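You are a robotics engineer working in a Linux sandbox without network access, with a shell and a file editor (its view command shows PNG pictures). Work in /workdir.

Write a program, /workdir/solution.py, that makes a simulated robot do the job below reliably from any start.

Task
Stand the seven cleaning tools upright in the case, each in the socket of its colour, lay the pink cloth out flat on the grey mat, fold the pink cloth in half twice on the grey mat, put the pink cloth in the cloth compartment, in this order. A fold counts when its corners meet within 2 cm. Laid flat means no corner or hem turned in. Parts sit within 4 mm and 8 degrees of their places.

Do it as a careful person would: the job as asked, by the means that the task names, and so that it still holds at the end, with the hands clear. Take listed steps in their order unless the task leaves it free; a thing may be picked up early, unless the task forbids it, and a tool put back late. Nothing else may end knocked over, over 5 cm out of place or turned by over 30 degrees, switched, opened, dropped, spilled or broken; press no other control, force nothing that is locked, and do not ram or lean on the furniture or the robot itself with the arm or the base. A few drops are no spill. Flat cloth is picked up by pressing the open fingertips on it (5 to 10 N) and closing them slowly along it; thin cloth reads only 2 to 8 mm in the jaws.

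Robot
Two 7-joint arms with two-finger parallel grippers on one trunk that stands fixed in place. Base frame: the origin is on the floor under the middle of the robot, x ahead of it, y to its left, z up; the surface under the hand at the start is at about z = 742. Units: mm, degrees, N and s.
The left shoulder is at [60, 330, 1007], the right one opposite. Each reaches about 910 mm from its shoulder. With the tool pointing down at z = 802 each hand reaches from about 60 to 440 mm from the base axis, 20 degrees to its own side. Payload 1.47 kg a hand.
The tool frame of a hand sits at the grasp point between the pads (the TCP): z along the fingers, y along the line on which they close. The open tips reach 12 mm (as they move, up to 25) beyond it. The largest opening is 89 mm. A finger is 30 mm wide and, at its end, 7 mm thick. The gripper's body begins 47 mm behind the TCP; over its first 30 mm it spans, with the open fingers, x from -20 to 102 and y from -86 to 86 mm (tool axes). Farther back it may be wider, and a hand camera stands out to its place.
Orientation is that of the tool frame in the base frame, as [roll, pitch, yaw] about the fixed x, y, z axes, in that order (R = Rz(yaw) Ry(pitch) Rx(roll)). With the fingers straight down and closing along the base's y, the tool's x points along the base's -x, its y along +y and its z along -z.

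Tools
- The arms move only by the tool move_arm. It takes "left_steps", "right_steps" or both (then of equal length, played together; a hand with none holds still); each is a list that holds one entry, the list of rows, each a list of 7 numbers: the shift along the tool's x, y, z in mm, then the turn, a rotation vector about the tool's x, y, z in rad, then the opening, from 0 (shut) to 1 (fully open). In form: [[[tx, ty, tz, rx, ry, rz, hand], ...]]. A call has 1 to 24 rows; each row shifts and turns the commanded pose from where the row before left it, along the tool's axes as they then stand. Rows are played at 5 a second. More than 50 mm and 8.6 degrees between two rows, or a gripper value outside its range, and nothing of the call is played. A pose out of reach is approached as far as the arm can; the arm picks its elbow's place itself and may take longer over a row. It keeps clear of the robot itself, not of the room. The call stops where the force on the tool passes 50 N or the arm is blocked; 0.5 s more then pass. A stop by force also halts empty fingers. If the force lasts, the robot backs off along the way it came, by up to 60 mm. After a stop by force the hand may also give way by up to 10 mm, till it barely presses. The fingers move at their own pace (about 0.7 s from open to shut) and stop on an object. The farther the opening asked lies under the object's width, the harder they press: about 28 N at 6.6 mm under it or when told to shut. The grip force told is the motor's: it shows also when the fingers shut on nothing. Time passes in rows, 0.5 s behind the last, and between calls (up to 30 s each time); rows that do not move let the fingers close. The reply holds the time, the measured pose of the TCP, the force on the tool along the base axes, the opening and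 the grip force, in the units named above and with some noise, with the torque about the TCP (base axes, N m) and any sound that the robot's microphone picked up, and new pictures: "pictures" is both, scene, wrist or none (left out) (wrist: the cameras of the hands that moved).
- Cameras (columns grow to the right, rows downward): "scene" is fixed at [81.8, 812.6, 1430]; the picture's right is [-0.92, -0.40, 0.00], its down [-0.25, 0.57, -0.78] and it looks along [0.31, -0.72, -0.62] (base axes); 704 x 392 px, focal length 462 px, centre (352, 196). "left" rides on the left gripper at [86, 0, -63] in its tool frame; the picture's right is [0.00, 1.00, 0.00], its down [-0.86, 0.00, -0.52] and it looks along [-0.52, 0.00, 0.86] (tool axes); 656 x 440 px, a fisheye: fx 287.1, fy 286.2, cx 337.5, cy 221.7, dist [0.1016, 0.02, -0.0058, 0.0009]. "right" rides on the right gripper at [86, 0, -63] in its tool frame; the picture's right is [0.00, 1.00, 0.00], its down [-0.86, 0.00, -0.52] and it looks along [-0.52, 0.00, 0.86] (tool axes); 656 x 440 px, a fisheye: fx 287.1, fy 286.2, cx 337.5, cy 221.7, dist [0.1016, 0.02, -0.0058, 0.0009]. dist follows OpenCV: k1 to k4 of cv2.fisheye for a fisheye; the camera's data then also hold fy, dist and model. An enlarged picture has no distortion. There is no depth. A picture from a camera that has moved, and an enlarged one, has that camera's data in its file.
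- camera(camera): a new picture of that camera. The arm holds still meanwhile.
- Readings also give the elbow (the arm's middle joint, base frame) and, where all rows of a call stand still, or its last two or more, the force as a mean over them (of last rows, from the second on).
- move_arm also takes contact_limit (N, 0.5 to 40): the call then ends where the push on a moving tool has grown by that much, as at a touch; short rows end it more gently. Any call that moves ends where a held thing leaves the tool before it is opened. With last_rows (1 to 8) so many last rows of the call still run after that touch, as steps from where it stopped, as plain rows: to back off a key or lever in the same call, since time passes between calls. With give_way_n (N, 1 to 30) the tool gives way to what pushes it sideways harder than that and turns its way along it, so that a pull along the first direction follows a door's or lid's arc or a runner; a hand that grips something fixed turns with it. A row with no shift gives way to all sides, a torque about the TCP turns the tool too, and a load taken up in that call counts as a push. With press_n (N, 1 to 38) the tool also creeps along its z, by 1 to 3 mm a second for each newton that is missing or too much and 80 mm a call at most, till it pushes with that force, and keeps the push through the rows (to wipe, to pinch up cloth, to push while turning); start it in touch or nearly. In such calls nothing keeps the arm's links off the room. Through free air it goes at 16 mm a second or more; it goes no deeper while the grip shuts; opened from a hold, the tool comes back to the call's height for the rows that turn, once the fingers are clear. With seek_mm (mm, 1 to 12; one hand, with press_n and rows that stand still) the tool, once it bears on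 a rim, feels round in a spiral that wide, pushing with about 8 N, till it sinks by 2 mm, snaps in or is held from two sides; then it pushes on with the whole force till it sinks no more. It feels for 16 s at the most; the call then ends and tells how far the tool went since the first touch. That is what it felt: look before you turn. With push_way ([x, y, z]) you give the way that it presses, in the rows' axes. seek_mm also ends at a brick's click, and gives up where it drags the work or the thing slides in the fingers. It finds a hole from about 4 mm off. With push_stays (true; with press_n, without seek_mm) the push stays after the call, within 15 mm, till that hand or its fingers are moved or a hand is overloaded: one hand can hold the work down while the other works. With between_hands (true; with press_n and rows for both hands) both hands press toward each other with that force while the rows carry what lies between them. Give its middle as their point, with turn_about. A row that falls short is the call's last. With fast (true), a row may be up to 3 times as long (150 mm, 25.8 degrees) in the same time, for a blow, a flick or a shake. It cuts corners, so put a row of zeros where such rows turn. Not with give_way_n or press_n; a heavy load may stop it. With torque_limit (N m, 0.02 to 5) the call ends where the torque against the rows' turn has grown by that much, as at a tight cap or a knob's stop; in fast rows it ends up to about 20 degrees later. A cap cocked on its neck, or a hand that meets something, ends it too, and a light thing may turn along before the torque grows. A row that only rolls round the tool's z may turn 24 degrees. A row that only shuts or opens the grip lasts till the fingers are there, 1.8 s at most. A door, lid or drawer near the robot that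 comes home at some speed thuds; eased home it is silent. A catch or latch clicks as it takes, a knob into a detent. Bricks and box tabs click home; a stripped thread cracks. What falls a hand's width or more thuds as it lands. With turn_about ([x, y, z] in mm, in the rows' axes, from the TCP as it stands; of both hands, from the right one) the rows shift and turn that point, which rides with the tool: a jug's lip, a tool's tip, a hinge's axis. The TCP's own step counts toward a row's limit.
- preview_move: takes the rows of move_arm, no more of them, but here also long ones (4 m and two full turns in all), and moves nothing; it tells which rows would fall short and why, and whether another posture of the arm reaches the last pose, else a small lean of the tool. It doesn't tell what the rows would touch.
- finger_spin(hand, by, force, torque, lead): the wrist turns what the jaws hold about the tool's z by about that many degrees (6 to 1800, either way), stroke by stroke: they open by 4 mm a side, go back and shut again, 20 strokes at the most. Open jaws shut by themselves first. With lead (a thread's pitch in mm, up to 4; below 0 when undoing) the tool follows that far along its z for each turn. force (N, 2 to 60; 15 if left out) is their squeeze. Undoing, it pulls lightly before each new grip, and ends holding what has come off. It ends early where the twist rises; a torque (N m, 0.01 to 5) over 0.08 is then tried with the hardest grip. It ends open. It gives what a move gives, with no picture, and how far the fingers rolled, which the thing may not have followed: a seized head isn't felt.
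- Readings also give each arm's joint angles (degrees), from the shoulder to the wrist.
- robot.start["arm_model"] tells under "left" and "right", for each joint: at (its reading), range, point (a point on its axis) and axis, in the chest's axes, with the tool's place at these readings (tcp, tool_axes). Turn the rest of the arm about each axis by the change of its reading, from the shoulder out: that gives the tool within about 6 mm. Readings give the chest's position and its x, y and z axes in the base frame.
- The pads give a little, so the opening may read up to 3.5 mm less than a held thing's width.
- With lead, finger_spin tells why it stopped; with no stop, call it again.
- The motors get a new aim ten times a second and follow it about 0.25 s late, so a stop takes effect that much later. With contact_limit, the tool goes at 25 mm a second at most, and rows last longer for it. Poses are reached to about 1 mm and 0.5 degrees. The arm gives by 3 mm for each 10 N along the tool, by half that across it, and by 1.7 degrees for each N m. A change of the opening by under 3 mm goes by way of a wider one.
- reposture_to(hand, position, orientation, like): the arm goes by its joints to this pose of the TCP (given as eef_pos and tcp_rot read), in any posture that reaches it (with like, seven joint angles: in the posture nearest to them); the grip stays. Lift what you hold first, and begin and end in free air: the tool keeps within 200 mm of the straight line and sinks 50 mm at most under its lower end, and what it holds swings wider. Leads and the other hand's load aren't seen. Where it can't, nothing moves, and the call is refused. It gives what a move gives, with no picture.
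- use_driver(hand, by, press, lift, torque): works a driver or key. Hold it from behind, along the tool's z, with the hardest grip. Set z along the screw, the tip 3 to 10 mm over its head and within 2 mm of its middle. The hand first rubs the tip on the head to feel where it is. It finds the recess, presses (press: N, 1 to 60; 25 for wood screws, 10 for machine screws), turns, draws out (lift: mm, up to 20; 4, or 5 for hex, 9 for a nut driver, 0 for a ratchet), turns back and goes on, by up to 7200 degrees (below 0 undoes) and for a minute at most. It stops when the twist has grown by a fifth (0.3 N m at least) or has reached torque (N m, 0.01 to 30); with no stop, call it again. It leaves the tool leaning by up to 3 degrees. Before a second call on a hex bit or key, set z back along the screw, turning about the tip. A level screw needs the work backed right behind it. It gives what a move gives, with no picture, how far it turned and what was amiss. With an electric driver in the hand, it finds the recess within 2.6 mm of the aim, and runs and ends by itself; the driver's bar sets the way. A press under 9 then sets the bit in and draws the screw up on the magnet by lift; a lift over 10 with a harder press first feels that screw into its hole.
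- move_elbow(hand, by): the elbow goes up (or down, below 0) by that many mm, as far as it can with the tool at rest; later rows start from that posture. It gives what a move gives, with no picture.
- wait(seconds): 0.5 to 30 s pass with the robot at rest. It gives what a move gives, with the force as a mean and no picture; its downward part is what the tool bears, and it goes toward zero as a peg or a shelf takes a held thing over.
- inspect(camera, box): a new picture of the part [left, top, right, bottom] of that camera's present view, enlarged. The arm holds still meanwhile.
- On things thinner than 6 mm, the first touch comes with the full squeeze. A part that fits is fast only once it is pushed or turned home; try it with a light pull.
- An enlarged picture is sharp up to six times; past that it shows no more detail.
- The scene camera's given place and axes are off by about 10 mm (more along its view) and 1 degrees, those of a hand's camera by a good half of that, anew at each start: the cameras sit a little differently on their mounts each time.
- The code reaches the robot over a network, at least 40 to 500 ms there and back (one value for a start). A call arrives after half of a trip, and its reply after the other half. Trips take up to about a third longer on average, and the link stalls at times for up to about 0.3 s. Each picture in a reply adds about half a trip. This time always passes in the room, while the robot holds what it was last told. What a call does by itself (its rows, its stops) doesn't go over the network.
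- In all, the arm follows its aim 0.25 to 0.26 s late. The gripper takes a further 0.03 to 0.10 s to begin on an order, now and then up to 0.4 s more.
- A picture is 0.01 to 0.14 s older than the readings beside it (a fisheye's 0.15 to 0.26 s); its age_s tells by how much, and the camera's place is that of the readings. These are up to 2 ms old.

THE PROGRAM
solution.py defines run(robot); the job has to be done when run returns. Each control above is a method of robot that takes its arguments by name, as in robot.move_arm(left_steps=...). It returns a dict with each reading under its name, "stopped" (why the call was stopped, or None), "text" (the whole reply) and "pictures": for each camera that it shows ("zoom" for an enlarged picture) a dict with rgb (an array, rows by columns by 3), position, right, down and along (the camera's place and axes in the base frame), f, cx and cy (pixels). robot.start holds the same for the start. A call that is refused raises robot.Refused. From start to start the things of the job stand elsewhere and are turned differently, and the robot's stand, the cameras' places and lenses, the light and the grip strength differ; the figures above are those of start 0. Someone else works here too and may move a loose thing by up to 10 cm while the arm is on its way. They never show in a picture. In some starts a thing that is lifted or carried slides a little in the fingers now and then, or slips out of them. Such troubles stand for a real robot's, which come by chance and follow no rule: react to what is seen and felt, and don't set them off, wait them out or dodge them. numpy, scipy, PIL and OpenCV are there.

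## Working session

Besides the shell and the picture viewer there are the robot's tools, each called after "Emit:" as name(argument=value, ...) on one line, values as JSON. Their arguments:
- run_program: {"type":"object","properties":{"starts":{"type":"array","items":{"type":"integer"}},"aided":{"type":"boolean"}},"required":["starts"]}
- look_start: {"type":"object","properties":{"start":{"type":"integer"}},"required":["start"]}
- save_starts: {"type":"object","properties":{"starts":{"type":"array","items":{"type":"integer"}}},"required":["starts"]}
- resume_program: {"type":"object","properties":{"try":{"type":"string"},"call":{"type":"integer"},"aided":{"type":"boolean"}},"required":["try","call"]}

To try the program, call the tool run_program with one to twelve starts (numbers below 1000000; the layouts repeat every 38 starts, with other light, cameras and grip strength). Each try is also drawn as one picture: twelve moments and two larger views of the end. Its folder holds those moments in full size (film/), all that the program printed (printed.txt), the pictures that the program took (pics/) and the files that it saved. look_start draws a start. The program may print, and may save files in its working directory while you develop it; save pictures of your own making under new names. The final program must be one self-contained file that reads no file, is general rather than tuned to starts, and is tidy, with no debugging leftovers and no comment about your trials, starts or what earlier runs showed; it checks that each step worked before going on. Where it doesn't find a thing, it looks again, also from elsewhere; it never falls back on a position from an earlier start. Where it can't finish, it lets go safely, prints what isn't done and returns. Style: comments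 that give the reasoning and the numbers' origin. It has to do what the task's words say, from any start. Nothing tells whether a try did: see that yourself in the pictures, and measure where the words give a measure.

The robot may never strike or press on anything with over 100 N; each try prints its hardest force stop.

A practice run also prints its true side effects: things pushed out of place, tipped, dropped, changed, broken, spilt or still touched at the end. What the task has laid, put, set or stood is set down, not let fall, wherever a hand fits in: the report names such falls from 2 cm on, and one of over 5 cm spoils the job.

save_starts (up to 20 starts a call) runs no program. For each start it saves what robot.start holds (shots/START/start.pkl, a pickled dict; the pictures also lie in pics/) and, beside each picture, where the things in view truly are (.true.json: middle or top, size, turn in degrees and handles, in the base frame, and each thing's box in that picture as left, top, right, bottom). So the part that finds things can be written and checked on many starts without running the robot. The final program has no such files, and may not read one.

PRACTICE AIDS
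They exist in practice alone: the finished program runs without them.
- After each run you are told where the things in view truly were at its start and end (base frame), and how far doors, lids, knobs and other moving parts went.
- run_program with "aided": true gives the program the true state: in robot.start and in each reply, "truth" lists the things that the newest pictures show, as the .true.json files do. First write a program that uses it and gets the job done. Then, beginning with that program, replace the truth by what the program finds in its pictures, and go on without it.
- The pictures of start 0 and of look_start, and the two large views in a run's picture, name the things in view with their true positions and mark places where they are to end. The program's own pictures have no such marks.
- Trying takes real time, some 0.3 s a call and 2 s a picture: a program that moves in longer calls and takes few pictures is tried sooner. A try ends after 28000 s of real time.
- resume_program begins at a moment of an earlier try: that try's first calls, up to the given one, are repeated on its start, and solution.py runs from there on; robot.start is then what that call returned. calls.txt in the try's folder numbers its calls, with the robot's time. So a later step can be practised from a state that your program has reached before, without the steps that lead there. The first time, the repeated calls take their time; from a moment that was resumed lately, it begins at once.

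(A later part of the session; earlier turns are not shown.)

```bash
cd /workdir && cat src/60_cloth.py && cat src/50_clothsee.py
```

```text
# ------------------------------------------------------------------------------------------
# Spreading the cloth
# ------------------------------------------------------------------------------------------
# Standing on their corners, the fingers take the cloth along; standing flat, they often slide.
INWARD_TILT = (12, 20, 28)
ANY_TILT = (*INWARD_TILT, 0, -12, 38, -22, -32)
# Ways of laying hanging cloth down, as (distance from the end, height, lean). The hands go
# further than the cloth is long, so that its end is dragged a little and can't tuck under.
STRIP_PATH = ((420, 370, 0), (310, 325, 0), (170, 225, 0), (0, 150, 0))
TRIANGLE_PATH = ((300, 230, 0), (215, 180, 0), (100, 110, 0), (25, 45, 15), (0, 15, 25))
SHEET_PATH = ((290, 235, 0), (215, 190, 0), (100, 115, 0), (25, 50, -10), (-8, 28, -20), (0, 10, -15))

# Strokes over a corner that is turned in, as (distance inward, height) from 32 mm within its crease.
# The outward one turns back a tip that lies on top; the inward one rolls the crease off one beneath.
OUTWARD = ((0, 14), (0, 5), (0, 1.5), (-42, 1.5))
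INWARD = ((0, 14), (-38, 14), (-38, 10), (-28, 7), (-19, 0))


def rectangle(near, far, half):
    return np.array([(near, -half), (far, -half), (far, half), (near, half)], float)


# Where the cloth ends up, from the line between the hands.
TRIANGLE = np.array([(0, -150), (0, 150), (200, 0)])
SHEET = rectangle(-20, CLOTH_SIZE - 60, HALF)
SHEET_TURNS = np.arange(-10, 11, 5)     # more would not fit on the mat


class Spreader(Handler):
    """Gets the cloth from any heap to lying flat on the mat.

    One hand takes it beside a free corner and draws it out into a strip, whose far end is the
    opposite corner. Laid down by these two, it forms a triangle with a third corner at the apex.
    Held beside two neighbouring corners, it hangs open and is laid out."""

    def __init__(self, site):
        super().__init__(site)
        self.known_corners = []     # where the last step has left corners of the cloth
        self.pulls = []             # the ends of the laid sheet that are yet to be pulled
        self.strokes = []           # and the strokes that its corners may yet get
        self.relaid = False         # whether the last step was to lay it out by two corners

    def overview(self, hand):
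        """A view from over the mat, and the cloth's rough outline in it."""
        rig, mat = self.rig, self.site.mat
        if not self.holding(rig.other(hand)):
            rig.rest(rig.other(hand))
        with suppress(FellShort):
            rig.move(hand.to(hand.view_pose(at_height(mat.middle, MAT_Z), 420, above=18), OPEN))
        rig.settle()
        return Outline.seen(hand.look(), mat.middle, 450)

    def look(self, hand=None, heights=False):
        """The outline of the cloth on the mat; its heights take three more views."""
        rig, hand = self.rig, hand or self.rig.right
        outline = self.overview(hand)
        if outline is None or np.any(np.abs(self.site.mat.to_local(outline.middle)) > MAT_SIZE / 2):
            raise Astray("the cloth is not on the mat")
        view = hand.look_closely(outline.grown(12))
        outline = Outline.seen(view, outline.middle, 240) or outline
        if heights:
            others = []
            for slant, aside in ((28, 0), (-12, 26), (-12, -26)):
                rig.move(hand.to(hand.view_pose(at_height(outline.middle, MAT_Z), 380, slant, above=18, aside=aside)))
                rig.settle()
                others.append(hand.look_closely(outline.grown(20)))
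            outline.measure_heights(view, others)
        return outline

    def likelihood(self, corner):
        return corner.promise + any(length(corner.at - known) < 45 for known in self.known_corners) / 2

    def pair_holds(self, edges, tilts, sides=(1, -1)):
        """(cost, hold) for the ways in which the two hands can pinch pleats into two edges.
        The cloth is to trail to the left (side 1) or the right (-1) of the line between them."""
        middle, line = (edges[0].middle + edges[1].middle) / 2, bearing(edges[1].middle - edges[0].middle)
        ahead = np.mean([hand.heading(middle) for hand in self.rig.hands])
        hands = self.rig.hands[::-1] if wrap(line - ahead) > 0 else self.rig.hands
        for cost, poses in self.pinches({hand: pleat_poses(edge, tilts) for hand, edge in zip(hands, edges)}):
            for side in sides:
                yield cost, Hold(Frame(middle, line + 90 * side), poses)

    def plans(self, holds, turns, shape, path, sequel=lambda goal: 0, shift=(0, 0)):
        """(cost, hold, goal) for laying each hold down with each turn that leaves the arms
        uncrossed. sequel gives what the next step will cost from there."""
        places = {}
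        for (cost, hold), turn in itertools.product(holds, turns):
            tips = {hand: hold.frame.to_local(pose.to_base(TIP)) for hand, pose in hold.poses.items()}
            if tips[self.rig.left][1] * np.cos(np.radians(turn)) <= 0:
                continue
            if turn not in places:
                stations = {hand: [tip, tip + (0.85 * path[0][0], 0)] for hand, tip in tips.items()}
                strain, goal = self.place(turn, shape, stations, shift)
                places[turn] = strain + sequel(goal), goal.middle
            strain, middle = places[turn]
            yield cost + strain, hold, Frame(middle, wrap(turn, hold.frame.turn))

    def first_hold(self, outline):
        """The best one-handed hold beside a free corner, and whether that corner lies back along
        the outline (way 1) or ahead (-1). Failing that, a hold away from any corner."""
        edges, options = [], []
        for corner, way in itertools.product(outline.corners[:5], (1, -1)):
            edge, doubt = outline.edge(corner.along + way * OFF_CORNER)
            short = max(OFF_CORNER - corner.runs[int(way < 0)], 0)
            edges.append((doubt - 2 * self.likelihood(corner) + short / 30, edge, way))
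        for along in np.arange(0, len(outline.points) * OUTLINE_PITCH, 30):
            edges.append((*outline.edge(along)[::-1], 1))
        for doubt, edge, way in sorted(edges, key=lambda entry: entry[0]):
            if len(options) < 12 and outline.off_corners(edge):
                options += [(doubt + cost / 20 + way * hand.side / 10 + hand.side / 10, Hold(edge, poses), way)
                            for hand in self.rig.hands for cost, poses in self.pinches({hand: pleat_poses(edge, ANY_TILT)})]
        if not options:
            raise Astray("no edge of the cloth can be reached")
        return min(options, key=lambda option: option[0])[1:]

    def draw_out(self, hold, twist, extent):
        """Lifts the cloth by one hand and drags its lower end, which is expected to trail that
        far behind, into the other one's reach."""
        (hand,), hold, plans = hold.poses, hold.moved(hold.present), []
        shape = [(80, 0), *rectangle(extent - 80, extent + 20, 90), (extent + 90, 0)]
        stations = {hand: [(0, 0), (360, 0)], self.rig.other(hand): [(extent - 80, -50), (extent - 80, 50)]}
        for turn in range(50, 151, 10):
            cost, goal = self.place(-hand.side * turn, shape, stations)
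            plans += [(cost + abs(turn - 100) / 100 + abs(off) / 30,
                       Hold(Frame(hold.frame.middle, hold.frame.turn + twist + off), hold.poses), goal)
                      for off in range(-60, 61, 20)]
        hold, goal = self.choose(plans, STRIP_PATH, "draw the cloth out")
        self.hoist(hold, goal, *STRIP_PATH[0][:2], over=80)
        self.lay(hold, goal, STRIP_PATH)
        return goal

    def far_edges(self, hand, strip):
        """Looks at the free end of a strip for places beside the corner there, which may be
        curled or half hidden. This hold only has to stretch the strip, so any near it will do."""
        end = strip.to_base((220, 0))
        with suppress(FellShort):
            self.rig.move(hand.to(hand.view_pose(at_height(end, MAT_Z), 300, 10), OPEN))
        self.rig.settle()
        outline = Outline.seen(hand.look_closely(at_height(strip.to_base(rectangle(60, 340, 130)), MAT_Z)), end, 200)
        if outline is None:
            raise Slipped("the cloth is not where it was laid")
        distances = length(outline.points - strip.middle) * (strip.to_local(outline.points)[:, 0] > 60)
        if distances.max() < 140:
            raise Setback("the cloth hangs bunched up")
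        ends = [corner.along for corner in outline.corners
                if corner.promise > 0.2 and length(corner.at - strip.middle) > distances.max() - 15]
        edges = [outline.edge(along + way * OFF_CORNER) for along in (*ends, np.argmax(distances) * OUTLINE_PITCH) for way in (1, -1)]
        log('far', distances.max(), [(round(c.promise, 2), strip.to_local(c.at), c.runs) for c in outline.corners if c.along in ends], [round(e[1], 2) for e in edges])
        return outline, [edge for edge, _ in sorted(edges, key=lambda option: option[1]) if outline.off_corners(edge)]

    def apex_edges(self, hand, way):
        """Looks for the free corner at the end of the hem that begins by the other hand, and for
        the place beside it on its other hem, which lies that way along the outline. Where the
        triangle's second layer is in the way there, the first hem has to do."""
        outline, edges = self.look(hand), []
        for corner, hem in itertools.product(outline.broad_corners, (way, -way)):
            offset = self.rig.other(hand).tip[:2] - corner.at
            edge, doubt = outline.edge(corner.along + hem * OFF_CORNER)
            if 150 < length(offset) < CLOTH_SIZE and corner.sides[int(way > 0)] @ unit(offset) > 0.75 and doubt < 0.7:
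                log('apex', hem * way, corner.blunt, length(offset), corner.runs, doubt)
                edges.append((doubt - corner.runs[int(way < 0)] / 200 + 2 * (hem != way), edge))
        return outline, [edge for _, edge in sorted(edges, key=lambda option: option[0])]

    def join(self, anchor, outline, edges, side, width, turns, shape, path, **wishes):
        """The free hand joins the anchoring one on one of these edges, and they lay the cloth
        down, trailing to the left (side 1) or right (-1) of the line from the anchor to the
        other hand. Returns hold and goal, or None if there is no way to."""
        first, = anchor.poses
        second = self.rig.other(first)
        for edge in edges:
            line = bearing(edge.middle - first.tip[:2])
            frame = Frame((edge.middle + first.tip[:2]) / 2, line + 90 * side)
            options = self.pinches({first: [(0, first.pose)], second: pleat_poses(edge, ANY_TILT)})
            for _, poses in sorted(options, key=lambda option: option[0]):
                # Each hand will turn its pleat to run toward the other.
                twists = {first: line - anchor.present.turn, second: line + 180 - edge.turn}
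                slack = Hold(frame, {hand: Pose.putting(TIP, at_height(pose.to_base(TIP), MAT_Z), pose.yaw + wrap(twists[hand]),
                                                        INWARD_TILT[0] * toward(line + 180 * (hand is second)))
                                     for hand, pose in poses.items()})
                plans = self.plans([(0, slack.widened((width - slack.width) / 2))],
                                   turns + 90 * (side - first.side), shape, path, **wishes)
                try:
                    hold, goal = self.choose(plans, path, "lay the cloth down")
                except NoRoom:
                    continue
                self.pinch(self.hover(Hold(frame, poses), outline))
                return self.lay_taut(hold, goal, path), goal
        return None

    def lay_taut(self, hold, goal, path):
        back, height = path[1][0], path[0][1]
        slack = hold.widened((length(self.rig.left.tip - self.rig.right.tip) - hold.width) / 2 - 6)
        self.hoist(slack, goal, back, height, over=HALF / 2)
        hold = self.stretch(hold, goal, back, height)
        self.lay(hold, goal, path)
        return hold

    def leave_sheet(self, hold, goal, side=1):
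        """The sheet is least tidy where it was held, most so on the left (side 1) or the right of
        the way it trails. So it is first pulled away from there."""
        self.release(hold.poses)
        turn = 90 * round(goal.turn / 90)
        self.pulls, self.strokes = [turn - 90 * side * k for k in range(2, 8)], [OUTWARD, INWARD, OUTWARD]
        self.known_corners = []

    def open_up(self, outline):
        """From a heap by way of strip and triangle to the open sheet."""
        anchor, way = self.first_hold(outline)
        first, = anchor.poses
        second = self.rig.other(first)

        def apex_cost(goal):
            """Will the second arm get past the first one to the apex?"""
            tips = {first: (0, 150 * way), second: (160, -20 * way)}
            poses = {hand: Pose.putting(TIP, at_height(goal.to_base(tip), MAT_Z + HOVER * (hand is second)),
                                        hand.heading(goal.middle)) for hand, tip in tips.items()}
            return (max(40 - arm_clearance(poses, 0), 0) / 10
                    + max(length((poses[second].tcp - second.shoulder)[:2]) - 660, 0) / 15)

        log('anchor', first.name, way, anchor.frame.middle)
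        self.pinch(self.hover(anchor, outline))
        self.known_corners, extent = [], CLOTH_SIZE + 5
        for twist in (0, 60, -60):
            strip = self.draw_out(anchor, twist, extent)
            outline, edges = self.far_edges(second, strip)
            extent = min(extent - 30, strip.to_local(outline.points)[:, 0].max())
            if self.join(anchor, outline, edges, way, 300, way * np.arange(-40, 21, 10), TRIANGLE, TRIANGLE_PATH, sequel=apex_cost):
                self.known_corners = [second.tip[:2]]
                self.release([second])
                laid = self.join(anchor, *self.apex_edges(second, -way), -way, 245, SHEET_TURNS, SHEET, SHEET_PATH, shift=(100, 40 * way))
                return self.leave_sheet(*laid, -way) if laid else self.release([first])
            self.rig.rest(second)
        raise Setback("the second hand found no place on the cloth")

    def lay_by_end(self, outline):
        """Lays the cloth out anew from two free corners with a whole hem between them, held
        beside them on their other hems. Tells whether there were such corners."""
        options = []
        for first, second in outline.hems():
            edges, doubts = zip(outline.edge(first.along - OFF_CORNER), outline.edge(second.along + OFF_CORNER))
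            likelihood = self.likelihood(first) + self.likelihood(second)
            log('end', first.at, second.at, doubts, likelihood)
            # On a cloth that is nearly open, even a curled corner is surely one of its own.
            if max(doubts) < 1 + outline.share and likelihood > 1 - outline.share:
                plans = self.plans(self.pair_holds(edges, ANY_TILT, (1,)), np.r_[SHEET_TURNS, SHEET_TURNS + 180],
< truncated lines 246-302 >
...orner in outline.broad_corners if corner.blunt > 6 and self.strokes]
        path = self.strokes.pop(0) if ears else None
        for corner in ears:
            log('ear', corner.blunt, corner.at, len(self.strokes))
            turn = bearing(corner.sides.sum(axis=0))
            with suppress(NoRoom):
                hold = self.fingertips(Frame(corner.at + 32 * toward(turn), turn), MAT_Z + 2, path)
                # The heights have to be finer than the arm knows them, so they count from a touch.
                self.press(self.hover(hold, outline, 0), TOUCH)
                self.stroke(Hold(hold.frame, {hand: hand.pose for hand in hold.poses}), path)
        return bool(ears)

    def is_flat(self, outline):
        """A hem turned in takes 20 mm off two sides, and more than a corner's tip leaves 15
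        missing. While many pulls are still to come, even low ridges are not put up with."""
        log('flat?', outline.share, outline.sides, outline.missing)
        leeway = 1 - len(self.pulls) / 12
        return (outline.share > 0.95 and np.all(np.abs(outline.sides - CLOTH_SIZE) < 15 * leeway)
                and outline.missing.max() < 9 + 4 * leeway and self.on_mat(outline.points))

    def spread(self, outline):
        """Takes the cloth one step nearer to lying flat."""
        if self.pulls and outline.share > 0.6:
            return self.pull(outline, self.pulls.pop(0))
        self.pulls, outline = [], self.look(heights=True)
        # If laying it out by two corners has left it doubled, they were not its own.
        self.relaid = (outline.share > 0.7 or not self.relaid) and self.lay_by_end(outline)
        if not self.relaid:
            self.open_up(outline)

    def fetch(self):
        """Brings the cloth from wherever it lies to the middle of the mat."""
        site, rig = self.site, self.rig
        rig.rest(rig.right)
        outline = site.search(rig.left, lambda view: Outline.seen(view, site.mat.to_base(TABLE_FROM_MAT.mean(axis=0)), 480), "cloth")
        middle = outline.points.mean(axis=0)
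        places = (middle + np.array([0.0, 0.4, 0.8])[:, None, None] * (outline.points[::150] - middle)).reshape(-1, 2)
        for place, hand in itertools.product(places[site.on_table(places, 30)], rig.hands):
            heading, point = hand.heading(place), at_height(place, site.ground(place))
            options = [(0, Pose.putting(finger_reach(PINCH_GAP) * UP, point + corner_drop(tilt) * UP, heading, tilt * toward(heading)))
                       for tilt in (*INWARD_TILT, -12, 40)]
            for _, poses in self.pinches({hand: options}):
                hold = Hold(Frame(place, heading), poses)
                self.pinch(self.hover(hold, outline))
                return self.let_go()
        raise Setback("the cloth is out of reach")

    def let_go(self):
        """Lays what the hands hold on the mat and takes them clear. It is lowered on a slope,
        since it would coil up into a tight heap if it came straight down."""
        rig, mat = self.rig, self.site.mat
        hands = [hand for hand in rig.hands if self.holding(hand)]
        for hand in rig.hands:
            if hand not in hands:
                rig.move(hand.to(gap=max(hand.asked_gap, 20)))
                rig.rest(hand)
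        if hands:
            middle = np.mean([hand.tip for hand in hands], axis=0)
            way, height = (np.array([115, -115 * hands[0].side]), 360) if len(hands) == 1 else (np.array([100, 0]), 240)
            stations = at_height(middle, MAT_Z + height), at_height(mat.middle + way, MAT_Z + height), at_height(mat.middle - way, MAT_Z + 22)
            for poses in [{hand: hand.tip_pose(hand.tip - middle + station, hand.pose.yaw) for hand in hands} for station in stations]:
                with suppress(FellShort):       # the next station is nearer
                    rig.move(together(poses, stride=20))
            self.release(hands)
        for hand in hands:
            rig.rest(hand)


# ------------------------------------------------------------------------------------------
# Seeing the cloth
# ------------------------------------------------------------------------------------------
OUTLINE_PITCH = 0.5
# A pinch leaves a crease. From this far off a corner on, the cloth's weight flattens it again;
# nearer, the corner would stay turned up.
OFF_CORNER = 46.0


def pinkness(view):
    """Above 0 on the cloth. Red exceeds green there by a fifth of their sum or more, in light
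    and in shade; unlike on the red and the purple tool, blue lies between the two."""
    red, green, blue = cv2.split(cv2.GaussianBlur(view.rgb, (0, 0), 0.7))
    excess = red - green
    return np.minimum.reduce([excess - 0.13 * (red + green) - 3,
                              4 * (blue - green - 0.06 * excess), 2 * (red - blue) + 0.3 * excess])


@dataclass
class Corner:
    """A sharp, jutting point of the cloth's outline."""
    along: float            # how far round the outline it is
    at: np.ndarray
    sides: np.ndarray       # unit vectors away from the point, forward and back along the outline
    runs: np.ndarray        # how far the outline keeps about straight along each of them
    blunt: float            # how far the outline stays behind the point where the sides meet
    height: float

    @property
    def angle(self):
        return np.degrees(np.arccos(np.clip(self.sides[0] @ self.sides[1], -1, 1)))

    @property
    def promise(self):
        """From 0 to 1: how much this looks like one of the cloth's own corners, lying free.
        Those are sharp and square with straight hems, where a fold is rounded and raised."""
        return (np.exp(-((self.angle - 88) / 25) ** 2 - (self.blunt / 1.6) ** 2 - (self.height / 8) ** 2)
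                * np.sqrt(np.prod(np.clip(self.runs / 45, 0, 1))))


class Outline:
    """The cloth's outline, anticlockwise, as it falls on the level z that the cloth lies on."""

    def __init__(self, points, z=MAT_Z):
        self.points, self.z = points, z
        self.heights = np.zeros(len(points))
        self.share = cv2.contourArea(points.astype(np.float32)) / CLOTH_SIZE ** 2
        self.middle = (points.min(axis=0) + points.max(axis=0)) / 2

    @classmethod
    def seen(cls, view, middle, half, z=MAT_Z):
        """The outline of the largest pink patch within half of middle, or None."""
        pitch = max(OUTLINE_PITCH, half / 600)
        grid = level_grid(middle, half, z, pitch)
        pink = view.resample(pinkness(view), grid) > 0
        contours, _ = cv2.findContours(pink.astype(np.uint8), cv2.RETR_EXTERNAL, cv2.CHAIN_APPROX_NONE)
        contour = max(contours, key=cv2.contourArea, default=None)
        if contour is None or cv2.contourArea(contour) * pitch ** 2 < 0.05 * CLOTH_SIZE ** 2:
            return None
        if cv2.contourArea(contour, oriented=True) < 0:
            contour = contour[::-1]
        points = gaussian_filter1d(grid[contour[:, 0, 1], contour[:, 0, 0], :2], 1.0, axis=0, mode="wrap")
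        way = np.r_[0, np.cumsum(length(np.diff(points, axis=0)))]
        even = np.arange(0, way[-1], OUTLINE_PITCH)
        return cls(np.stack([np.interp(even, way, column) for column in points.T], axis=1), z)

    def grown(self, margin):
        """The outline's points, that much further out, on its level."""
        forward = unit(np.roll(self.points, -6, axis=0) - np.roll(self.points, 6, axis=0))
        return at_height(self.points + margin * forward[:, ::-1] * [1, -1], self.z)

    def measure_heights(self, view, others):
        """Each point of the outline lies somewhere on its ray in the view that it came from:
        no lower than where that ray first runs over pink in all the other views."""
        levels = np.arange(0.0, 41.0, 2.0)
        feet = self.grown(-1.5)
        rays = (view.position - feet) / (view.position[2] - self.z)
        points = feet + levels[:, None, None] * rays
        pink = np.all([(other.sample(pinkness(other), points) > 0) | ~other.shows(points) for other in others], axis=0)
        pink[-1] = True
        self.heights = levels[np.argmax(pink, axis=0)]

    def still_in(self, view):
        """Whether all the pink in a later view can belong to a cloth within this outline."""
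        grid = level_grid(self.middle, 260, self.z, 4.0)
        pink = grid[view.resample(pinkness(view), grid) > 0]
        polygon = self.points[::8].astype(np.float32)
        # A heap is up to 60 mm high, so each ray is followed that far up.
        rays = (view.position - pink) / (view.position[2] - self.z)
        within = [any(cv2.pointPolygonTest(polygon, tuple((foot + height * ray)[:2]), True) > -8
                      for height in (0, 20, 40, 60)) for foot, ray in zip(pink[::7], rays[::7])]
        return len(within) > 10 and np.mean(within) > 0.93

    def _indices(self, along, start, stop):
        steps = (along + np.arange(start, stop, np.sign(stop - start) * OUTLINE_PITCH)) / OUTLINE_PITCH
        return np.rint(steps).astype(int) % len(self.points)

    def _stretch(self, along, start, stop):
        """The outline from start to stop mm beyond a point on it (negative: before it)."""
        return self.points[self._indices(along, start, stop)]

    def corners_at(self, scale):
        """The outline's corners, best first, each judged by the stretch from a half to twice
        that far off on either side."""
        reach = int(scale / OUTLINE_PITCH)
        chords = (np.roll(self.points, -reach, axis=0) - self.points) @ [1, 1j]
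        bend = np.degrees(np.angle(chords * np.roll(chords, reach).conj()))
        corners = []
        for index in np.flatnonzero((bend > 35) & (bend == maximum_filter1d(bend, 2 * reach, mode="wrap"))):
            along, anchors, sides, runs = index * OUTLINE_PITCH, [], [], []
            for way in (1, -1):
                far = self._stretch(along, way * scale / 2, way * 330)
                first, _, last = thirds = far[:reach // 2 * 3].reshape(3, -1, 2).mean(axis=1)
                # A hem may curve gently; it has ended where it has swerved by 30 degrees.
                swerved = unit(far[reach:] - far[:-reach]) @ unit(last - first) < np.cos(np.radians(30))
                anchors.append(thirds.mean(axis=0))
                sides.append(unit(last - first))
                runs.append(scale + OUTLINE_PITCH * np.argmax(np.r_[swerved, True]))
            meet = anchors[0] + sides[0] * np.linalg.lstsq(np.c_[sides[0], -sides[1]], anchors[1] - anchors[0], rcond=None)[0][0]
            corners.append(Corner(along, self.points[index], np.array(sides), np.array(runs),
                                  length(self._stretch(along, -0.8 * scale, 0.8 * scale) - meet).min(),
                                  np.percentile(self.heights[self._indices(along, -14, 14)], 70)))
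        return sorted(corners, key=lambda corner: -corner.promise)

    @cached_property
    def corners(self):
        return self.corners_at(5)

    @cached_property
    def broad_corners(self):
        """Those that are about square as a whole, whatever has become of their tips."""
        return [corner for corner in self.corners_at(24) if 50 < corner.angle < 125]

    def edge(self, along):
        """The frame at a point of the outline whose x points inward, and how unfit the edge is
        there to be pinched: 0 where it is straight and on the ground, 1 where that is doubtful."""
        piece = self._stretch(along, -22, 22)
        frame = Frame(piece[22:-22].mean(axis=0), bearing(piece[-1] - piece[0]) + 90)
        return frame, np.ptp(frame.to_local(piece)[:, 0]) / 10 + self.heights[self._indices(along, -22, 22)].mean() / 12

    def off_corners(self, edge):
        return all(length(corner.at - edge.middle) > OFF_CORNER - 8 for corner in self.corners if corner.promise > 0.4)

    def hems(self):
        """Each pair of corners that a whole, fairly straight hem could join, in the outline's order."""
        for first, second in itertools.permutations(self.corners, 2):
            way = (second.along - first.along) % (len(self.points) * OUTLINE_PITCH)
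            chord = length(second.at - first.at)
            if chord > CLOTH_SIZE - 25 and way < min(chord + 15, CLOTH_SIZE + 25):
                yield first, second

    @cached_property
    def quad(self):
        """The four corners, anticlockwise, in which lines along the sides of a flat or folded
        cloth meet."""
        box = cv2.boxPoints(cv2.minAreaRect(self.points.astype(np.float32)))
        quad = box[np.argsort([bearing(point - box.mean(axis=0)) for point in box])].astype(float)
        for _ in range(2):
            normals, distances = [], []
            for start, end in zip(quad, np.roll(quad, -1, axis=0)):
                side = Frame((start + end) / 2, bearing(end - start))
                along, inward = side.to_local(self.points).T
                near = (np.abs(along) < 0.4 * length(end - start)) & (inward < side.to_local(self.middle)[1] / 2)
                slope, offset = np.polyfit(along[near], inward[near], 1) if near.sum() > 20 else (0, 0)
                normals.append(toward(side.turn + np.degrees(np.arctan(slope)) + 90))
                distances.append(normals[-1] @ side.to_base((0, offset)))
            quad = np.array([np.linalg.solve([normals[k - 1], normals[k]], [distances[k - 1], distances[k]])
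                             for k in range(4)])
        return quad

    @property
    def sides(self):
        """The lengths of the quad's sides; side k runs from its corner k to the next."""
        return length(np.roll(self.quad, -1, axis=0) - self.quad)

    @property
    def missing(self):
        """How far the cloth stays behind each corner of the quad."""
        return cKDTree(self.points).query(self.quad)[0]

    def mid_side(self, k):
        """The frame on the outline half way along a side of the quad, its x pointing across.
        What a hem lacks in length has gone into ridges, which show as kinks in the outline."""
        middles = (self.quad + np.roll(self.quad, -1, axis=0)) / 2
        frame = Frame(middles[k % 4], bearing(middles[(k + 2) % 4] - middles[k % 4]))
        inward, along = frame.to_local(self.points).T
        start, end = along[inward < 25].min(), along[inward < 25].max()
        stations = np.linspace(start + 20, end - 20, 35)
        edge = np.array([inward[np.abs(along - station) < 1].min() for station in stations])
        kinks = np.abs(np.diff(edge) - np.median(np.diff(edge))) ** 3 + 0.01
        lacking = np.clip(CLOTH_SIZE + 5 - (end - start), 0, 16) * (end - start > 1.5 * HALF)
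        shift = lacking / 2 * np.average(np.repeat([-1, 1], 17), weights=kinks)
        return Frame(frame.to_base((edge[13:22].mean(), stations[17] + shift)), frame.turn)

    def side_before(self, turn):
        """The side of the quad from which the cloth extends with about that bearing."""
        return int(np.argmin((self.quad + np.roll(self.quad, -1, axis=0)) @ toward(turn)))
```

```bash
cd /workdir && cat w/hooks.py w/cfgs.py w/res.py w/exp26.py w/exp4.py w/exp3.py; cat w/st.sh w/se.py; diff old/src_0400/65_fold.py src/65_fold.py
```

```text
def keep(v,h,tag='p',**k):
    pickle.dump(dict(pic={k: x for k, x in v.picture.items() if k != 'rgb'}, png=cv2.imencode('.png', v.picture['rgb'])[1], position=v.position, axes=v.axes, white=v.white, tip=h.tip, yaw=h.pose.yaw, truth=ctruth(), **k), open(tag+'%04d.pkl' % _N[0], 'wb')); shot(v,tag)
_LAST=[None]; _HOLD=[None]; _BOOK=[None]
def rel(site,name,goal,hands=None):
    if hands:
        T=np.array([h.tip for h in hands]); sceneshot(site, np.r_[T+[100,100,30],T-[100,100,-30],at_height(T+[100,100,0],742),at_height(T-[100,100,0],742)])
    else: site.rig.robot.camera(camera='scene')
    C=ctruth(); log(name,'max',max(cspread()[0],default=0),np.c_[goal.to_local(C),C[:,2]-742].round().astype(int).tolist(),'top',TRUTH['pink cloth']['top_z']-742)
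_pre(Handler,'lay',lambda s,hold,g,path:path==PACKET_PATH and (_HOLD.__setitem__(0,(hold,g)),rel(s.site,'hang',hold.frame,list(hold.poses))))
_hook(Handler,'lay',lambda r,s,hold,g,path:path==FOLD_PATH and rel(s.site,'ONCE',g))
_hook(Folder,'fold_once',lambda r,s,o:rel(s.site,'FOLDED',s.site.mat))
_hook(Folder,'scoop',lambda r,s,p:(rel(s.site,'scooped %.1f'%s.rig.right.gap,s.site.mat),shot(s.rig.right.look())))
_hook(Folder,'fold_again',lambda r,s,o:rel(s.site,'FOLDED',s.site.mat))
_hook(Folder,'tuck_in',lambda r,s:log('STOWED',r,cspread(),(s.site.case.to_local(ctruth())-COMPARTMENT_AT).round().tolist()))
def tipshot(h): pass
def _limit(s,*a):
    if _SIM[0]>LIMIT: raise TimeoutError
_pre(Folder,'spread',_limit); _pre(Folder,'draw_out',_limit)
LIMIT=9999
_hook(Folder,'pat',lambda r,s,h,fr,*a:a or rel(s.site,'PATTED',s.site.mat))
def _hang(s,hold,g,path):
    if path==PACKET_PATH: s.rig.settle(); keep(s.rig.left.look(),s.rig.left,'h')
_pre(Handler,'lay',_hang)
CFGS={605:([[-7.07, -4.42, -9.7, -0.27, 0.46, -0.1], [-1.23, -2.15, -1.1, -0.12, 0.36, 0.23]], [560.0, -155.0], [618.0, 244.0, -94.0]),
741:([[-0.43, -1.73, 4.53, -0.34, -0.32, 0.14], [1.87, 3.43, -2.78, -0.24, -0.18, 0.1]], [510.0, -155.0], [621.0, 272.0, -159.0]),
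608:([[3.16, 4.57, -6.27, -0.17, -0.27, -0.03], [1.0, -3.99, -2.93, -0.59, 0.04, 0.47]], [510.0, -155.0], [567.0, 186.0, 16.0]),
733:([[-8.91, -2.18, -4.4, 0.67, 0.11, -0.07], [0.86, -0.39, 10.5, -0.03, 0.18, -0.58]], [510.0, -155.0], [613.0, 196.0, -111.0])}
def cfg(robot): return CFGS[min(CFGS,key=lambda t:abs(t-robot.start['time_s']))]
_ORDER=[None]
def layers(site,name,goal):
    site.rig.robot.camera(camera='scene'); C=ctruth()
    if _ORDER[0] is None: _ORDER[0]=np.argsort(C[:,2])
    C=C[_ORDER[0]]; log('ST',name,max(cspread()[0]),np.c_[goal.to_local(C),C[:,2]-site.ground(C[:1])[0]].round().astype(int).tolist(),TRUTH['pink cloth']['top_z']-746)
def resumed(robot, mounts, mat, case):
    rig=Rig(Spy(robot)); site=Site(rig)
    for h,m in zip(rig.hands,mounts): h.mount=np.array(m)
    site.mat=Frame(np.array(mat,float),0); site.case=Frame(np.array(case[:2],float),case[2]); site.tools={k:site.socket(k) for k in KINDS}
    rig.robot.camera(camera='scene'); site.tools.update({k:Tool(k,at_height(TRUTH[k.name]['centre'],TRUTH[k.name]['foot_top_z'][0]),UP) for k in KINDS if k.name in TRUTH})
    return site
def run(robot):
    site=resumed(robot,*cfg(robot)); f=Folder(site); rig=site.rig; hand=rig.left
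    def photo(goal):
        rig.rest(rig.right); rig.move(hand.to(hand.view_pose(at_height(goal.to_base((50,0)),755),260,20),OPEN)); rig.settle(); shot(hand.look_closely(level_grid(goal.to_base((60,0)),85,755,85)),'z')
    old=Folder.pat
    def pats(frame,z,backs,name,ref):
        path=[(b,0) for b in backs]; h=f.fingertips(frame,z,path)
        for hd,pose in h.at(frame,path[0][0],50).items(): rig.rest(rig.other(hd)); site.travel(hd,pose,0)
        for st in path:
            poses=h.at(frame,*st); f.press(poses,DRAW); rig.move(together(poses,45,stride=10)); layers(site,name+'%d'%st[0],ref)
    def pat(s,hold,goal,ground=MAT_Z):
        if ground==MAT_Z:
            old(s,hold,goal); return layers(site,'before',goal)
        layers(site,'released',goal)
        pats(goal,CASE_FLOOR,(0,30),'pat',goal); photo(goal)
    Folder.pat=pat
    _hook(Handler,'lay',lambda r,s,h,g,p:layers(site,'laid',g))
    try:
        o=f.look(); f.trails=[180,90]
        k=np.argmax(o.quad@toward(f.trails).sum(0)); L,P,O,Q=np.roll(o.quad,-k,0); ref=Frame(L+24*unit(O-L),bearing(O-L)); layers(site,'start',ref)
        for E in (P,Q):
            pats(Frame(E+18*unit(O-E)+9*unit(L-E),bearing(L-E)),MAT_Z,(0,),'crease',ref)
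        photo(ref); o=f.look()
        f.stow(o)
    except Exception:
        log(traceback.format_exc())
_run=run
def run(robot):
    try: _run(Spy(robot))
    except TimeoutError: log('TIME')
    except Exception: log(traceback.format_exc())
LIMIT=900
Packer.step=lambda s: (s.site.tools or s.site.find_tools() or s.site.tools.update({k:s.site.socket(k) for k in KINDS if 0})) or True
_run=run
def run(robot):
    try: _run(Spy(robot))
    except TimeoutError: log('TIME')
    except Exception: log(traceback.format_exc())
LIMIT=440
cd /workdir; date; grep -hE -A0 "\] ST |Error|Trace|NoRoom|Slipped|Setback|stopped" runs/$1*/log.txt | cut -c1-230; python3 w/mont.py 6 330 runs/$1*/z0*.png runs/$1*/s0*.png
import sys,re,glob,numpy as np
np.set_printoptions(precision=0,suppress=True,linewidth=200)
def rot(P,t):
    t=np.radians(t); return np.c_[P[:,0]*np.cos(t)+P[:,1]*np.sin(t),-P[:,0]*np.sin(t)+P[:,1]*np.cos(t),P[:,2]]
def mx(P): return np.linalg.norm(P[:,None]-P,axis=-1).max()
f=lambda P:' '.join('(%3d,%3d,%2d)'%tuple(np.round(p)) for p in P[1:]-P[0])
A=[];B=[]
for r in sys.argv[1:]:
  for d in sorted(glob.glob(f'/workdir/runs/{r}*')):
    L=open(d+'/log.txt').read()
    if 'STOWED' not in L: continue
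    L=L[L.rindex('] stow '):]
    m=re.match(r'\] stow (?:\[-?1\] )?\[[^]]*\] (\S+) (\S+) \S+ (\S+) \[np.float64\(([\d.]+)',L)
    if not m or "PATTED" not in L: continue
    t0,t1=float(m[1]),float(m[2])
    P=np.array(eval(re.search(r'PATTED max \d+ (\[.*\]\])',L)[1]),float); H=np.array(eval(re.search(r'hang max \d+ (\[.*\]\])',L)[1]),float)
    S=np.array(eval(re.findall(r'truth (\[.*\]\])',L[:L.index('STOWED')])[-1]),float)
    g=re.search(r'pinched . (\S+)',L)[1]
    o=np.argsort(P[:,2]); P,H,S=rot(P[o],t0),H[o],rot(S[o],t1)
    print(d.split('/')[-1].replace('_start','_').ljust(7),m[4][:3],g,'P%3d'%mx(P),f(P),'|H%3d'%mx(H),H[0,2]-H[1:,2],'|S%3d'%mx(S),f(S)); A.append(P[1:]-P[0]); B.append(S[1:]-S[0])
print(np.mean(A,0).ravel(),np.mean(B,0).ravel(),np.std(np.subtract(B,A),0).ravel())
5c5
< PACKET_PATH = ((152, 290, -45), (152, 180, -45), (136, 135, -40), (85, 75, -30), (28, 30, -15), (0, 12, -5))
---
> PACKET_PATH = ((145, 285, -42), (145, 168, -42), (130, 125, -37), (82, 68, -27), (28, 25, -12), (0, 7, -2))
10,11c10,12
< FOLDED_SIDES = {1: ((112, 250), (142, 290)), 2: ((112, 125), (144, 149))}
< PACKET_GAP, PACKET_BITE = 66.0, 12.0
---
> SCOOP_POSTURE = (-10, 28, -30, 130, 60, 100, -78)       # elbow up, fingers pointing in from the right
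> FOLDED_SIDES = {1: ((112, 250), (150, 295)), 2: ((112, 125), (144, 149))}
> PACKET_GAP, PACKET_BITE = 84.0, 24.0
29c30,31
<         """Corners that are 20 mm apart would make a side 10 mm longer or leave as much missing."""
---
>         """Corners that are 20 mm apart would make a side 10 mm longer or leave as much missing.
>         Halves that lie askew show best along the first fold's free hems, which lie flattest."""
33c35,36
<         return len(self.trails) >= times and np.all((least < sides) & (sides < most)) and outline.missing.max() < 14
---
>         return (len(self.trails) >= times and np.all((least < sides) & (sides < most)) and outline.missing.max() < 15
>                 and outline.sides[outline.side_before(self.trails[0] + 180)] < CLOTH_SIZE + 9)
76c79,84
<         self.site.travel(hand, station(BITE + 15, 60, 62), 62)
---
>         ready = station(BITE + 15, 60, 62)
>         self.site.travel(hand, ready, 62)
>         if hand.wound_up:
>             self.rig.move(hand.to(ready + 70 * UP))
>             self.rig.untwist(hand, ready + 60 * UP, SCOOP_POSTURE)
>             self.rig.move(hand.to(ready, stride=25))
98c106
<         poses = hold.at(frame, 20, ground - MAT_Z + 4)
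---
>         poses = hold.at(frame, 32 - PACKET_BITE, ground - MAT_Z)
107d114
<         hand = self.rig.left
109c116
<         self.site.check_case(hand)
---
>         self.site.check_case(self.rig.left)
114,116c121,123
<         options = [(abs(tilt) / 3, Pose.putting(finger_reach(PACKET_GAP) * UP, at_height(frame.middle, MAT_Z + corner_drop(tilt)),
<                                                 yaw, tilt * toward(turn)))
<                    for tilt in (0, -10, -20, 10) for yaw in (turn, turn + 180)]
---
>         options = [(-tilt / 6, Pose.putting(TIP, at_height(frame.middle, MAT_Z + corner_drop(tilt)), yaw, tilt * toward(turn)))
>                    for tilt in (-3, -12, -22, -32) for yaw in (turn, turn + 180)]
>         pinches = [(cost - hand.side / 2, poses) for hand in self.rig.hands for cost, poses in self.pinches({hand: options}, PACKET_GAP)]
118c125
<         for (cost, poses), diagonal in itertools.product(self.pinches({hand: options}, PACKET_GAP), (45, -45, 135, -135)):
---
>         for (cost, poses), diagonal in itertools.product(pinches, (45, -45, 135, -135)):
125c132
<         log('stow', hold.frame.turn, goal.turn, goal.turn - case.turn, hold.leaning, [length(p.lean) for p in hold.poses.values()], [shortfall(hold.ideal(goal, *station)) for station in PACKET_PATH])
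---
>         log('stow', [h.side for h in hold.poses], case.middle, hold.frame.turn, goal.turn, goal.turn - case.turn, hold.leaning, [length(p.lean) for p in hold.poses.values()], [shortfall(hold.ideal(goal, *station)) for station in PACKET_PATH])
128c135
<         self.pinch(hold.poses)
---
>         self.pinch(hold.at(frame, height=finger_reach(PACKET_GAP) - TIP[2]), slide=at_height(PACKET_BITE * toward(turn), 0))
131c138
<         self.release([hand])
---
>         self.release(hold.poses)
```

```bash
cd /workdir && python3 w/se.py 081 087; ls runs | sed 's/_start.*//' | uniq -c | tail -20; grep -n "pinched" w/*.py | head -3
```

```text
087_45  3.0 4.4 P 13 ( -5,  5, 0) ( -5, -6, 6) (  1,  4,11) |H 40 [-12. -21. -40.] |S 23 ( -4,  6, 1) (  5,-11, 1) ( 10, -7,14)
087_66  3.0 5.8 P 10 (  0,  0, 2) (  2, -5, 9) (  1, -1, 9) |H 11 [ -7.  -9. -11.] |S 21 (  6, -8, 5) ( 10,-18, 8) (  8, -8,11)
087_67  3.0 5.7 P 11 (  7,  6, 7) (  6,  2, 8) (  3, -1, 8) |H 32 [-25. -31. -20.] |S 14 (  9,  6, 9) ( 11,  1, 9) (  1,  3, 7)
087_68  3.0 7.0 P 15 (  4,  2, 2) (  4, -2, 4) (  6, -2,14) |H 19 [-18. -13. -18.] |S 14 ( -2, 12, 4) (  1,  5, 5) (  1, -2, 8)
087_69  3.0 6.1 P 10 ( -2,  4, 1) ( -2,  2, 3) ( -4, -1,10) |H 19 [-12. -12. -15.] |S 18 (  2, 18, 3) (  4, 13, 3) (  2,  6, 9)
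087_72  3.0 6.4 P 10 (  1,  2, 2) (  3,  2, 5) (  1,  2,10) |H 32 [-22. -29. -31.] |S 36 (  2,  0, 5) ( 13,  5, 8) ( 31,-16,12)
087_88  3.0 4.6 P 17 (  1,  1, 2) ( -3, -7,10) ( -3,-12,13) |H 27 [-12. -24. -27.] |S 22 ( -6,  7, 0) ( -6,-11, 3) ( -7,-14, 5)
087_91  3.0 5.0 P 11 (  1, -1, 2) (  5,  0, 5) ( 10,  3, 5) |H 19 [-16. -19. -13.] |S 17 (  2, -4,10) ( 12, -6,12) ( 12, -5,11)
087_94  2.9 7.1 P 10 (  0,  1, 8) (  2, -2,10) (  4,  0,10) |H 18 [ -1.  -6. -15.] |S 18 (  9,  9, 0) (  5,  2, 6) (  8,-10, 2)
[ 1.  2.  3.  1. -2.  7.  2. -1. 10.] [ 2.  5.  4.  6. -2.  6.  7. -6.  9.] [ 5.  7.  4.  5.  7.  4. 10.  7.  5.]
      1 074
      1 075
      1 076
     12 077
      1 078
      1 079
      1 080
     12 081
      8 082
      1 083
      1 084
      1 085
     12 086
     12 087
      1 088
      1 089
      1 090
      1 091
      1 092
      1 093
w/dev.py:82:        tipshot(h); log('pinched', h.name[0], h.gap, 'corner', min((h.pose.to_local(c) - TIP for c in ctruth()), key=length, default=None))
w/exp1.py:24:    log('pinched',hand.gap)
w/fe.py:8:        if t.startswith('pinched'): out+=' g'+t.split()[2]
```

```bash
cd /workdir && sed -n 244,304p src/60_cloth.py; cat w/build.sh; cat w/dev.py | head -120
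```

```text
            if max(doubts) < 1 + outline.share and likelihood > 1 - outline.share:
                plans = self.plans(self.pair_holds(edges, ANY_TILT, (1,)), np.r_[SHEET_TURNS, SHEET_TURNS + 180],
                                   SHEET, SHEET_PATH, shift=(100, 0))
                with suppress(NoRoom):
                    options.append((sum(doubts) - likelihood, *self.choose(plans, SHEET_PATH, "lay the cloth out")))
        if options:
            _, hold, goal = min(options, key=lambda option: option[0])
            self.pinch(self.hover(hold, outline))
            self.leave_sheet(self.lay_taut(hold, goal, SHEET_PATH), goal)
        return bool(options)

    def on_mat(self, points, margin=0.0):
        return np.all(np.abs(self.site.mat.to_local(points)) < MAT_SIZE / 2 - margin)

    def pull(self, outline, turn):
        """Slides the sheet so that it trails with that bearing, by the leading corners or else
        by the middle between them. The mat holds the rest back, which takes out ridges and
        unrolls a hem that is tucked under."""
        k = outline.side_before(turn)
        frame = Frame(outline.mid_side(k).middle, turn)
        inward, along = frame.to_local(outline.points).T
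        # A short side may have a corner tucked under, where pressing would leave a crease.
        lacking = CLOTH_SIZE - outline.sides[k]
        aside = max(outline.sides[k] / 2 - 25 - max(1.5 * lacking, 0), 80)

        def touches(hand, station):
            point = at_height(frame.to_base((inward[np.abs(along - station) < 15].min() + 24, station)), MAT_Z)
            for outward, yaw in itertools.product((0, 15, -15, 28, -28, 42), (turn, turn + 180)):
                lean = 10 * toward(turn) + outward * toward(hand.heading(point))
                yield abs(outward) / 40, Pose.putting(TIP, point + corner_drop(length(lean)) * UP, yaw, lean)

        (left, right), gaps = self.rig.hands, {1: 70, 2: 0}
        room = MAT_SIZE / 2 @ np.abs(toward(turn)) - frame.to_local(self.site.mat.middle)[0] + inward.min() - 20
        longest = np.clip(room, 60 if outline.share < 0.95 else 10, 110)
        plans = [(cost - 3 * len(poses) - way / 20, Hold(frame, poses), Frame(frame.to_base((-way, 0)), turn))
                 for stations in ({left: aside, right: -aside}, {left: -aside, right: aside}, {left: 0}, {right: 0})
                 for cost, poses in self.pinches({hand: touches(hand, at) for hand, at in stations.items()}, gaps[len(stations)])
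                 for way in np.arange(longest, 9, -15)]
        hold, goal = self.choose(plans, ((0, 0, 0),), "pull the cloth smooth")
        log('pull', turn, length(goal.middle - frame.middle), aside, [h.side * int(length(p.lean)) for h, p in hold.poses.items()])
        self.press(self.hover(hold, outline, gaps[len(hold.poses)]), DRAW)
        self.draw(hold.poses, frame, length(goal.middle - frame.middle), np.clip(lacking / 2 + 5, 3, 10))

    def fingertips(self, frame, z, path):
        """The hold of one closed hand at a frame and height, its flat side along the frame's x."""
        options = [(abs(lean) / 10, Pose.putting(TIP, at_height(frame.middle, z), frame.turn + side, lean * toward(frame.turn)))
                   for lean in (0, -12, 12, -24, 24, -36, 36) for side in (90, -90)]
        plans = [(cost + length(frame.middle - hand.shoulder[:2]) / 300, Hold(frame, poses), frame)
                 for hand in self.rig.hands for cost, poses in self.pinches({hand: options}, 0)]
        return self.choose(plans, path, "stroke the cloth")[0]

    def stroke(self, hold, path):
        for station in path:
            self.rig.move(together(hold.at(hold.frame, *station), stride=5))
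        self.rig.move(together(hold.at(hold.frame, path[-1][0], 90), stride=20))

    def smooth_corners(self, outline):
        """Gives each corner that is turned in the next kind of stroke. Tells whether it did."""
        ears = [corner for corner in outline.broad_corners if corner.blunt > 6 and self.strokes]
        path = self.strokes.pop(0) if ears else None
        for corner in ears:
#!/bin/bash
# build.sh            -> final solution.py ; build.sh dev [files] -> with logging hooks
cd /workdir; cat src/*.py > w/sol.py
if [ -z "$1" ]; then cp w/sol.py solution.py; else shift; cat w/sol.py w/dev.py "$@" > solution.py; fi
python3 w/names.py
(cd /tmp; python3 -c "import runpy; runpy.run_path(\"/workdir/solution.py\")")
# ---- development hooks (not part of the final program)
import builtins, time as _time, traceback, pickle, json as _json
np.set_printoptions(precision=1, suppress=True, linewidth=250)
_log = open('log.txt', 'w'); TRUTH = {}; _N = [0]; _T0 = _time.time(); _SIM=[0]
def log(*a): builtins.print('[%d %.0fs]' % (_N[0], _SIM[0]), *[round(float(v),2) if isinstance(v,(float,np.floating)) else v for v in a], file=_log, flush=True)
def print(*a, **k): log('PRINT', *a)
class Spy:
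    def __init__(s, robot):
        s._r = robot; s.Refused = robot.Refused; s.start = dict(robot.start); s._note(robot.start)
        if s.start.get('time_s') != 0.0:
            s.start = dict(s.wait(seconds=0.5)); s.start['pictures'] = {c: s.camera(camera=c)['pictures'][c] for c in ('left', 'right')}
    def _note(s, r):
        for t in r.get('truth') or []: TRUTH[t['name']] = t
        _SIM[0] = r.get('time_s', _SIM[0])
    def __getattr__(s, name):
        def call(**kw):
            t = _time.time(); r = getattr(s._r, name)(**kw); _N[0] += 1; s._note(r)
            if name in ('move_arm', 'reposture_to', 'move_elbow'):
                hs = [h for h in ('left', 'right') if h + '_steps' in kw or kw.get('hand') == h]
                log('  .', name[-5:], len(kw.get(hs[0] + '_steps', [[]])[0]), {k: v for k, v in kw.items() if 'steps' not in k and name == 'move_arm'} or '', '%.0fr' % (_time.time() - t),
                    *['%s %s F%s%s g%.1f/%.0f J%s' % (h[0].upper(), np.array(r[h + '_eef_pos']), np.array(r[h + '_force']), ' M%s rot%s' % (np.rint(100 * np.array(r[h + '_moment']) @ Rotation.from_euler('xyz', r[h + '_tcp_rot'], degrees=True).as_matrix()).astype(int), np.degrees(np.arcsin(Rotation.from_euler('xyz', r[h + '_tcp_rot'], degrees=True).as_matrix()[2, :2]))) if 'press_n' in kw else '', r[h + '_finger_gap'], r[h + '_grasp_force'], np.round(r[h + '_joint angles']).astype(int)) for h in hs], r['text'].split('time_s')[0].strip()[:260].replace('\n', ' '), (r['stopped'] or '')[:110])
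            return r
        return call
def ctruth():
    t = TRUTH.get('pink cloth'); return np.array(t['own_corners']) if t else np.zeros((0, 3))
_seen = Outline.seen.__func__
def _draw(o):
    view, middle, half, z, n, C = o._dev; pitch = half / 250
    im = view.resample(view.rgb, level_grid(middle, half, z, pitch)); im = np.ascontiguousarray((255 * np.clip(im / 255,0,1) ** .75).astype('u1').transpose(1, 0, 2)[::-1, ::-1, ::-1])
    px = lambda p: tuple(np.rint(250 - (np.array(p)[:2] - middle[:2])[::-1] / pitch).astype(int).tolist())
    for p, h in zip(o.points[::8], o.heights[::8]):
        if h > 3: cv2.circle(im, px(p), 2, (255, 100, 0) if h < 11 else (0, 0, 255), -1)
    for i, c in enumerate(C):
        p = px(view.on_level(view.project(c), z)); cv2.circle(im, p, 7, (0, 255, 255), 1); cv2.putText(im, str(i) + ('^%d' % (c[2] - 742) if c[2] > 746 else ''), (p[0] - 20, p[1] - 9), 0, .7, (0, 255, 255), 2)
    for c in o.corners:
        if c.promise > .03: cv2.circle(im, px(c.at), 2, (0, 255, 0), -1); cv2.putText(im, '%d' % (100 * c.promise), px(c.at + 25 * pitch * c.sides.sum(0)), 0, .7, (0, 255, 0), 2)
    del o.__dict__['corners']
    for p in getattr(o, '_marks', []):
        for y in (-27, 27): cv2.line(im, px(p.to_base([-15, y, 24])), px(p.to_base([15, y, 24])), (255, 255, 255), 2)
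    cv2.imwrite('%s%04d.png' % ('o' if half > 150 else 'c', n), im)
def _seen2(cls, view, middle, half, z=MAT_Z):
    o = _seen(cls, view, middle, half, z)
    if half > 400 or o is None: return o
    o._dev = view, middle, half, z, _N[0], ctruth(); _draw(o)
    pickle.dump(dict(pic={k: v for k, v in view.picture.items() if k != 'rgb'}, png=cv2.imencode('.png', view.picture['rgb'])[1], position=view.position, axes=view.axes, middle=middle, half=half, z=z, truth=ctruth(), open=TRUTH.get('pink cloth', {}).get('lies_open')), open('o%04d.pkl' % _N[0], 'wb'))
    if half > 150: log('outline area', o.share, 'open', TRUTH.get('pink cloth', {}).get('lies_open'), 'top', TRUTH.get('pink cloth', {}).get('top_z'), 'truth', ctruth().astype(int).tolist())
    return o
Outline.seen = classmethod(_seen2)
_fit_mount = fit_mount
def fit_mount(s, c, d):
    r = _fit_mount(s, c, d); log('mount', np.round(r[0], 2).tolist(), r[1].middle, r[1].turn, 'err', np.round(r[2], 2).tolist(), [len(x[1]) for x in s]); return r
def _safe(f, *a, **k):
    try: f(*a, **k)
    except TimeoutError: raise
    except Exception as e: log('HOOKFAIL', repr(e))
def _hook(obj, name, after):
    f = getattr(obj, name) if not isinstance(obj, dict) else obj[name]
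    def g(*a, **k):
        r = f(*a, **k); _safe(after, r, *a, **k); return r
    if isinstance(obj, dict): obj[name] = g
    else: setattr(obj, name, g)
def terr(t): return None if t is None else str((t.at(t.kind.height / 2) - TRUTH[t.kind.name]["centre"]) if t.kind.name in TRUTH else t.foot) + ("" if t.upright else "LYING" + str(t.axis))
_hook(Site, 'spot_tool', lambda r, s, k, v, *a: a or log('  spot', k.name, len(v), terr(r)))
_hook(Site, 'follow_case', lambda r, s, v: log('  case', r, len(ring_middles(v, s.case)), s.case.middle, s.case.turn))
_hook(globals(), 'refit_tool', lambda r, v, t: log('  refit', t.kind.name, r and r.foot - t.foot, terr(r)))
_hook(globals(), 'refit_held', lambda r, v, t, p: log('  held', t.kind.name, r and (r.foot - t.foot) @ p.axes))
_hook(Packer, 'choose_grip', lambda g, s, t: None)

def _pre(obj, name, before):
    f = getattr(obj, name)
    def g(*a, **k): _safe(before, *a, **k); return f(*a, **k)
    setattr(obj, name, g)
_pre(Packer, 'take', lambda s, g, p: log('grip', g.kind.name, g.hand.name[0], g.tilt))
def shot(v, tag='t'): cv2.imwrite('%s%04d.png' % (tag, _N[0]), np.asarray(v.picture['rgb'])[..., ::-1])
def tipshot(hand): hand.rig.settle(); shot(hand.look_closely(hand.pose.to_base(TIP + np.array([[0, -55, -30], [30, 75, 45]]))))
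def sceneshot(site, pts):
    rig=site.rig
    if not hasattr(site,'sv'): site.sv=View(rig.robot.camera(camera='scene')['pictures']['scene'],np.zeros(6))
    p=np.clip(site.sv.project(pts),0,site.sv.size-1); shot(View(rig.robot.inspect(camera='scene',box=[int(v) for v in (*p.min(0),*p.max(0))])['pictures']['zoom'],np.zeros(6)),'s')
def _after_pinch(r, s, poses, *a, **k):
    for h in poses:
        tipshot(h); log('pinched', h.name[0], h.gap, 'corner', min((h.pose.to_local(c) - TIP for c in ctruth()), key=length, default=None))
def _mark(s, hold, o, *a):
    o._marks = list(hold.poses.values()); hasattr(o, '_dev') and _draw(o)
def cspread():
    C = ctruth(); return sorted(int(length(a - b)) for a, b in itertools.combinations(C, 2) if length(a - b) < 120), (C[:, 2] - 742).tolist()
_hook(Handler, 'pinch', _after_pinch)
_pre(Handler, 'hover', _mark)
_hook(Outline, 'measure_heights', lambda r, o, *a: hasattr(o, '_dev') and _draw(o))
_hook(Handler, 'stretch', lambda r, s, h, *a: log('taut', *[length(np.subtract(*(p.to_base(TIP) for p in x.poses.values()))) for x in (h, r)]))
def stage(site, name, hands=None, pic=False):
    rig = site.rig; hands = hands or rig.hands
    if pic:
        T = np.array([h.tip for h in hands]); sceneshot(site, np.r_[T + [120, 120, 20], T - [120, 120, -20], at_height(T + [120, 120, 0], 742), at_height(T - [120, 120, 0], 742)])
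    else: rig.robot.camera(camera='scene')
    C = ctruth(); log('STAGE', name, cspread()[0], 'top', TRUTH['pink cloth']['top_z'] - 742, *[h.name[0] + str(length(C - h.tip).astype(int)) for h in hands], (C - [0, 0, 742]).astype(int).tolist())
```

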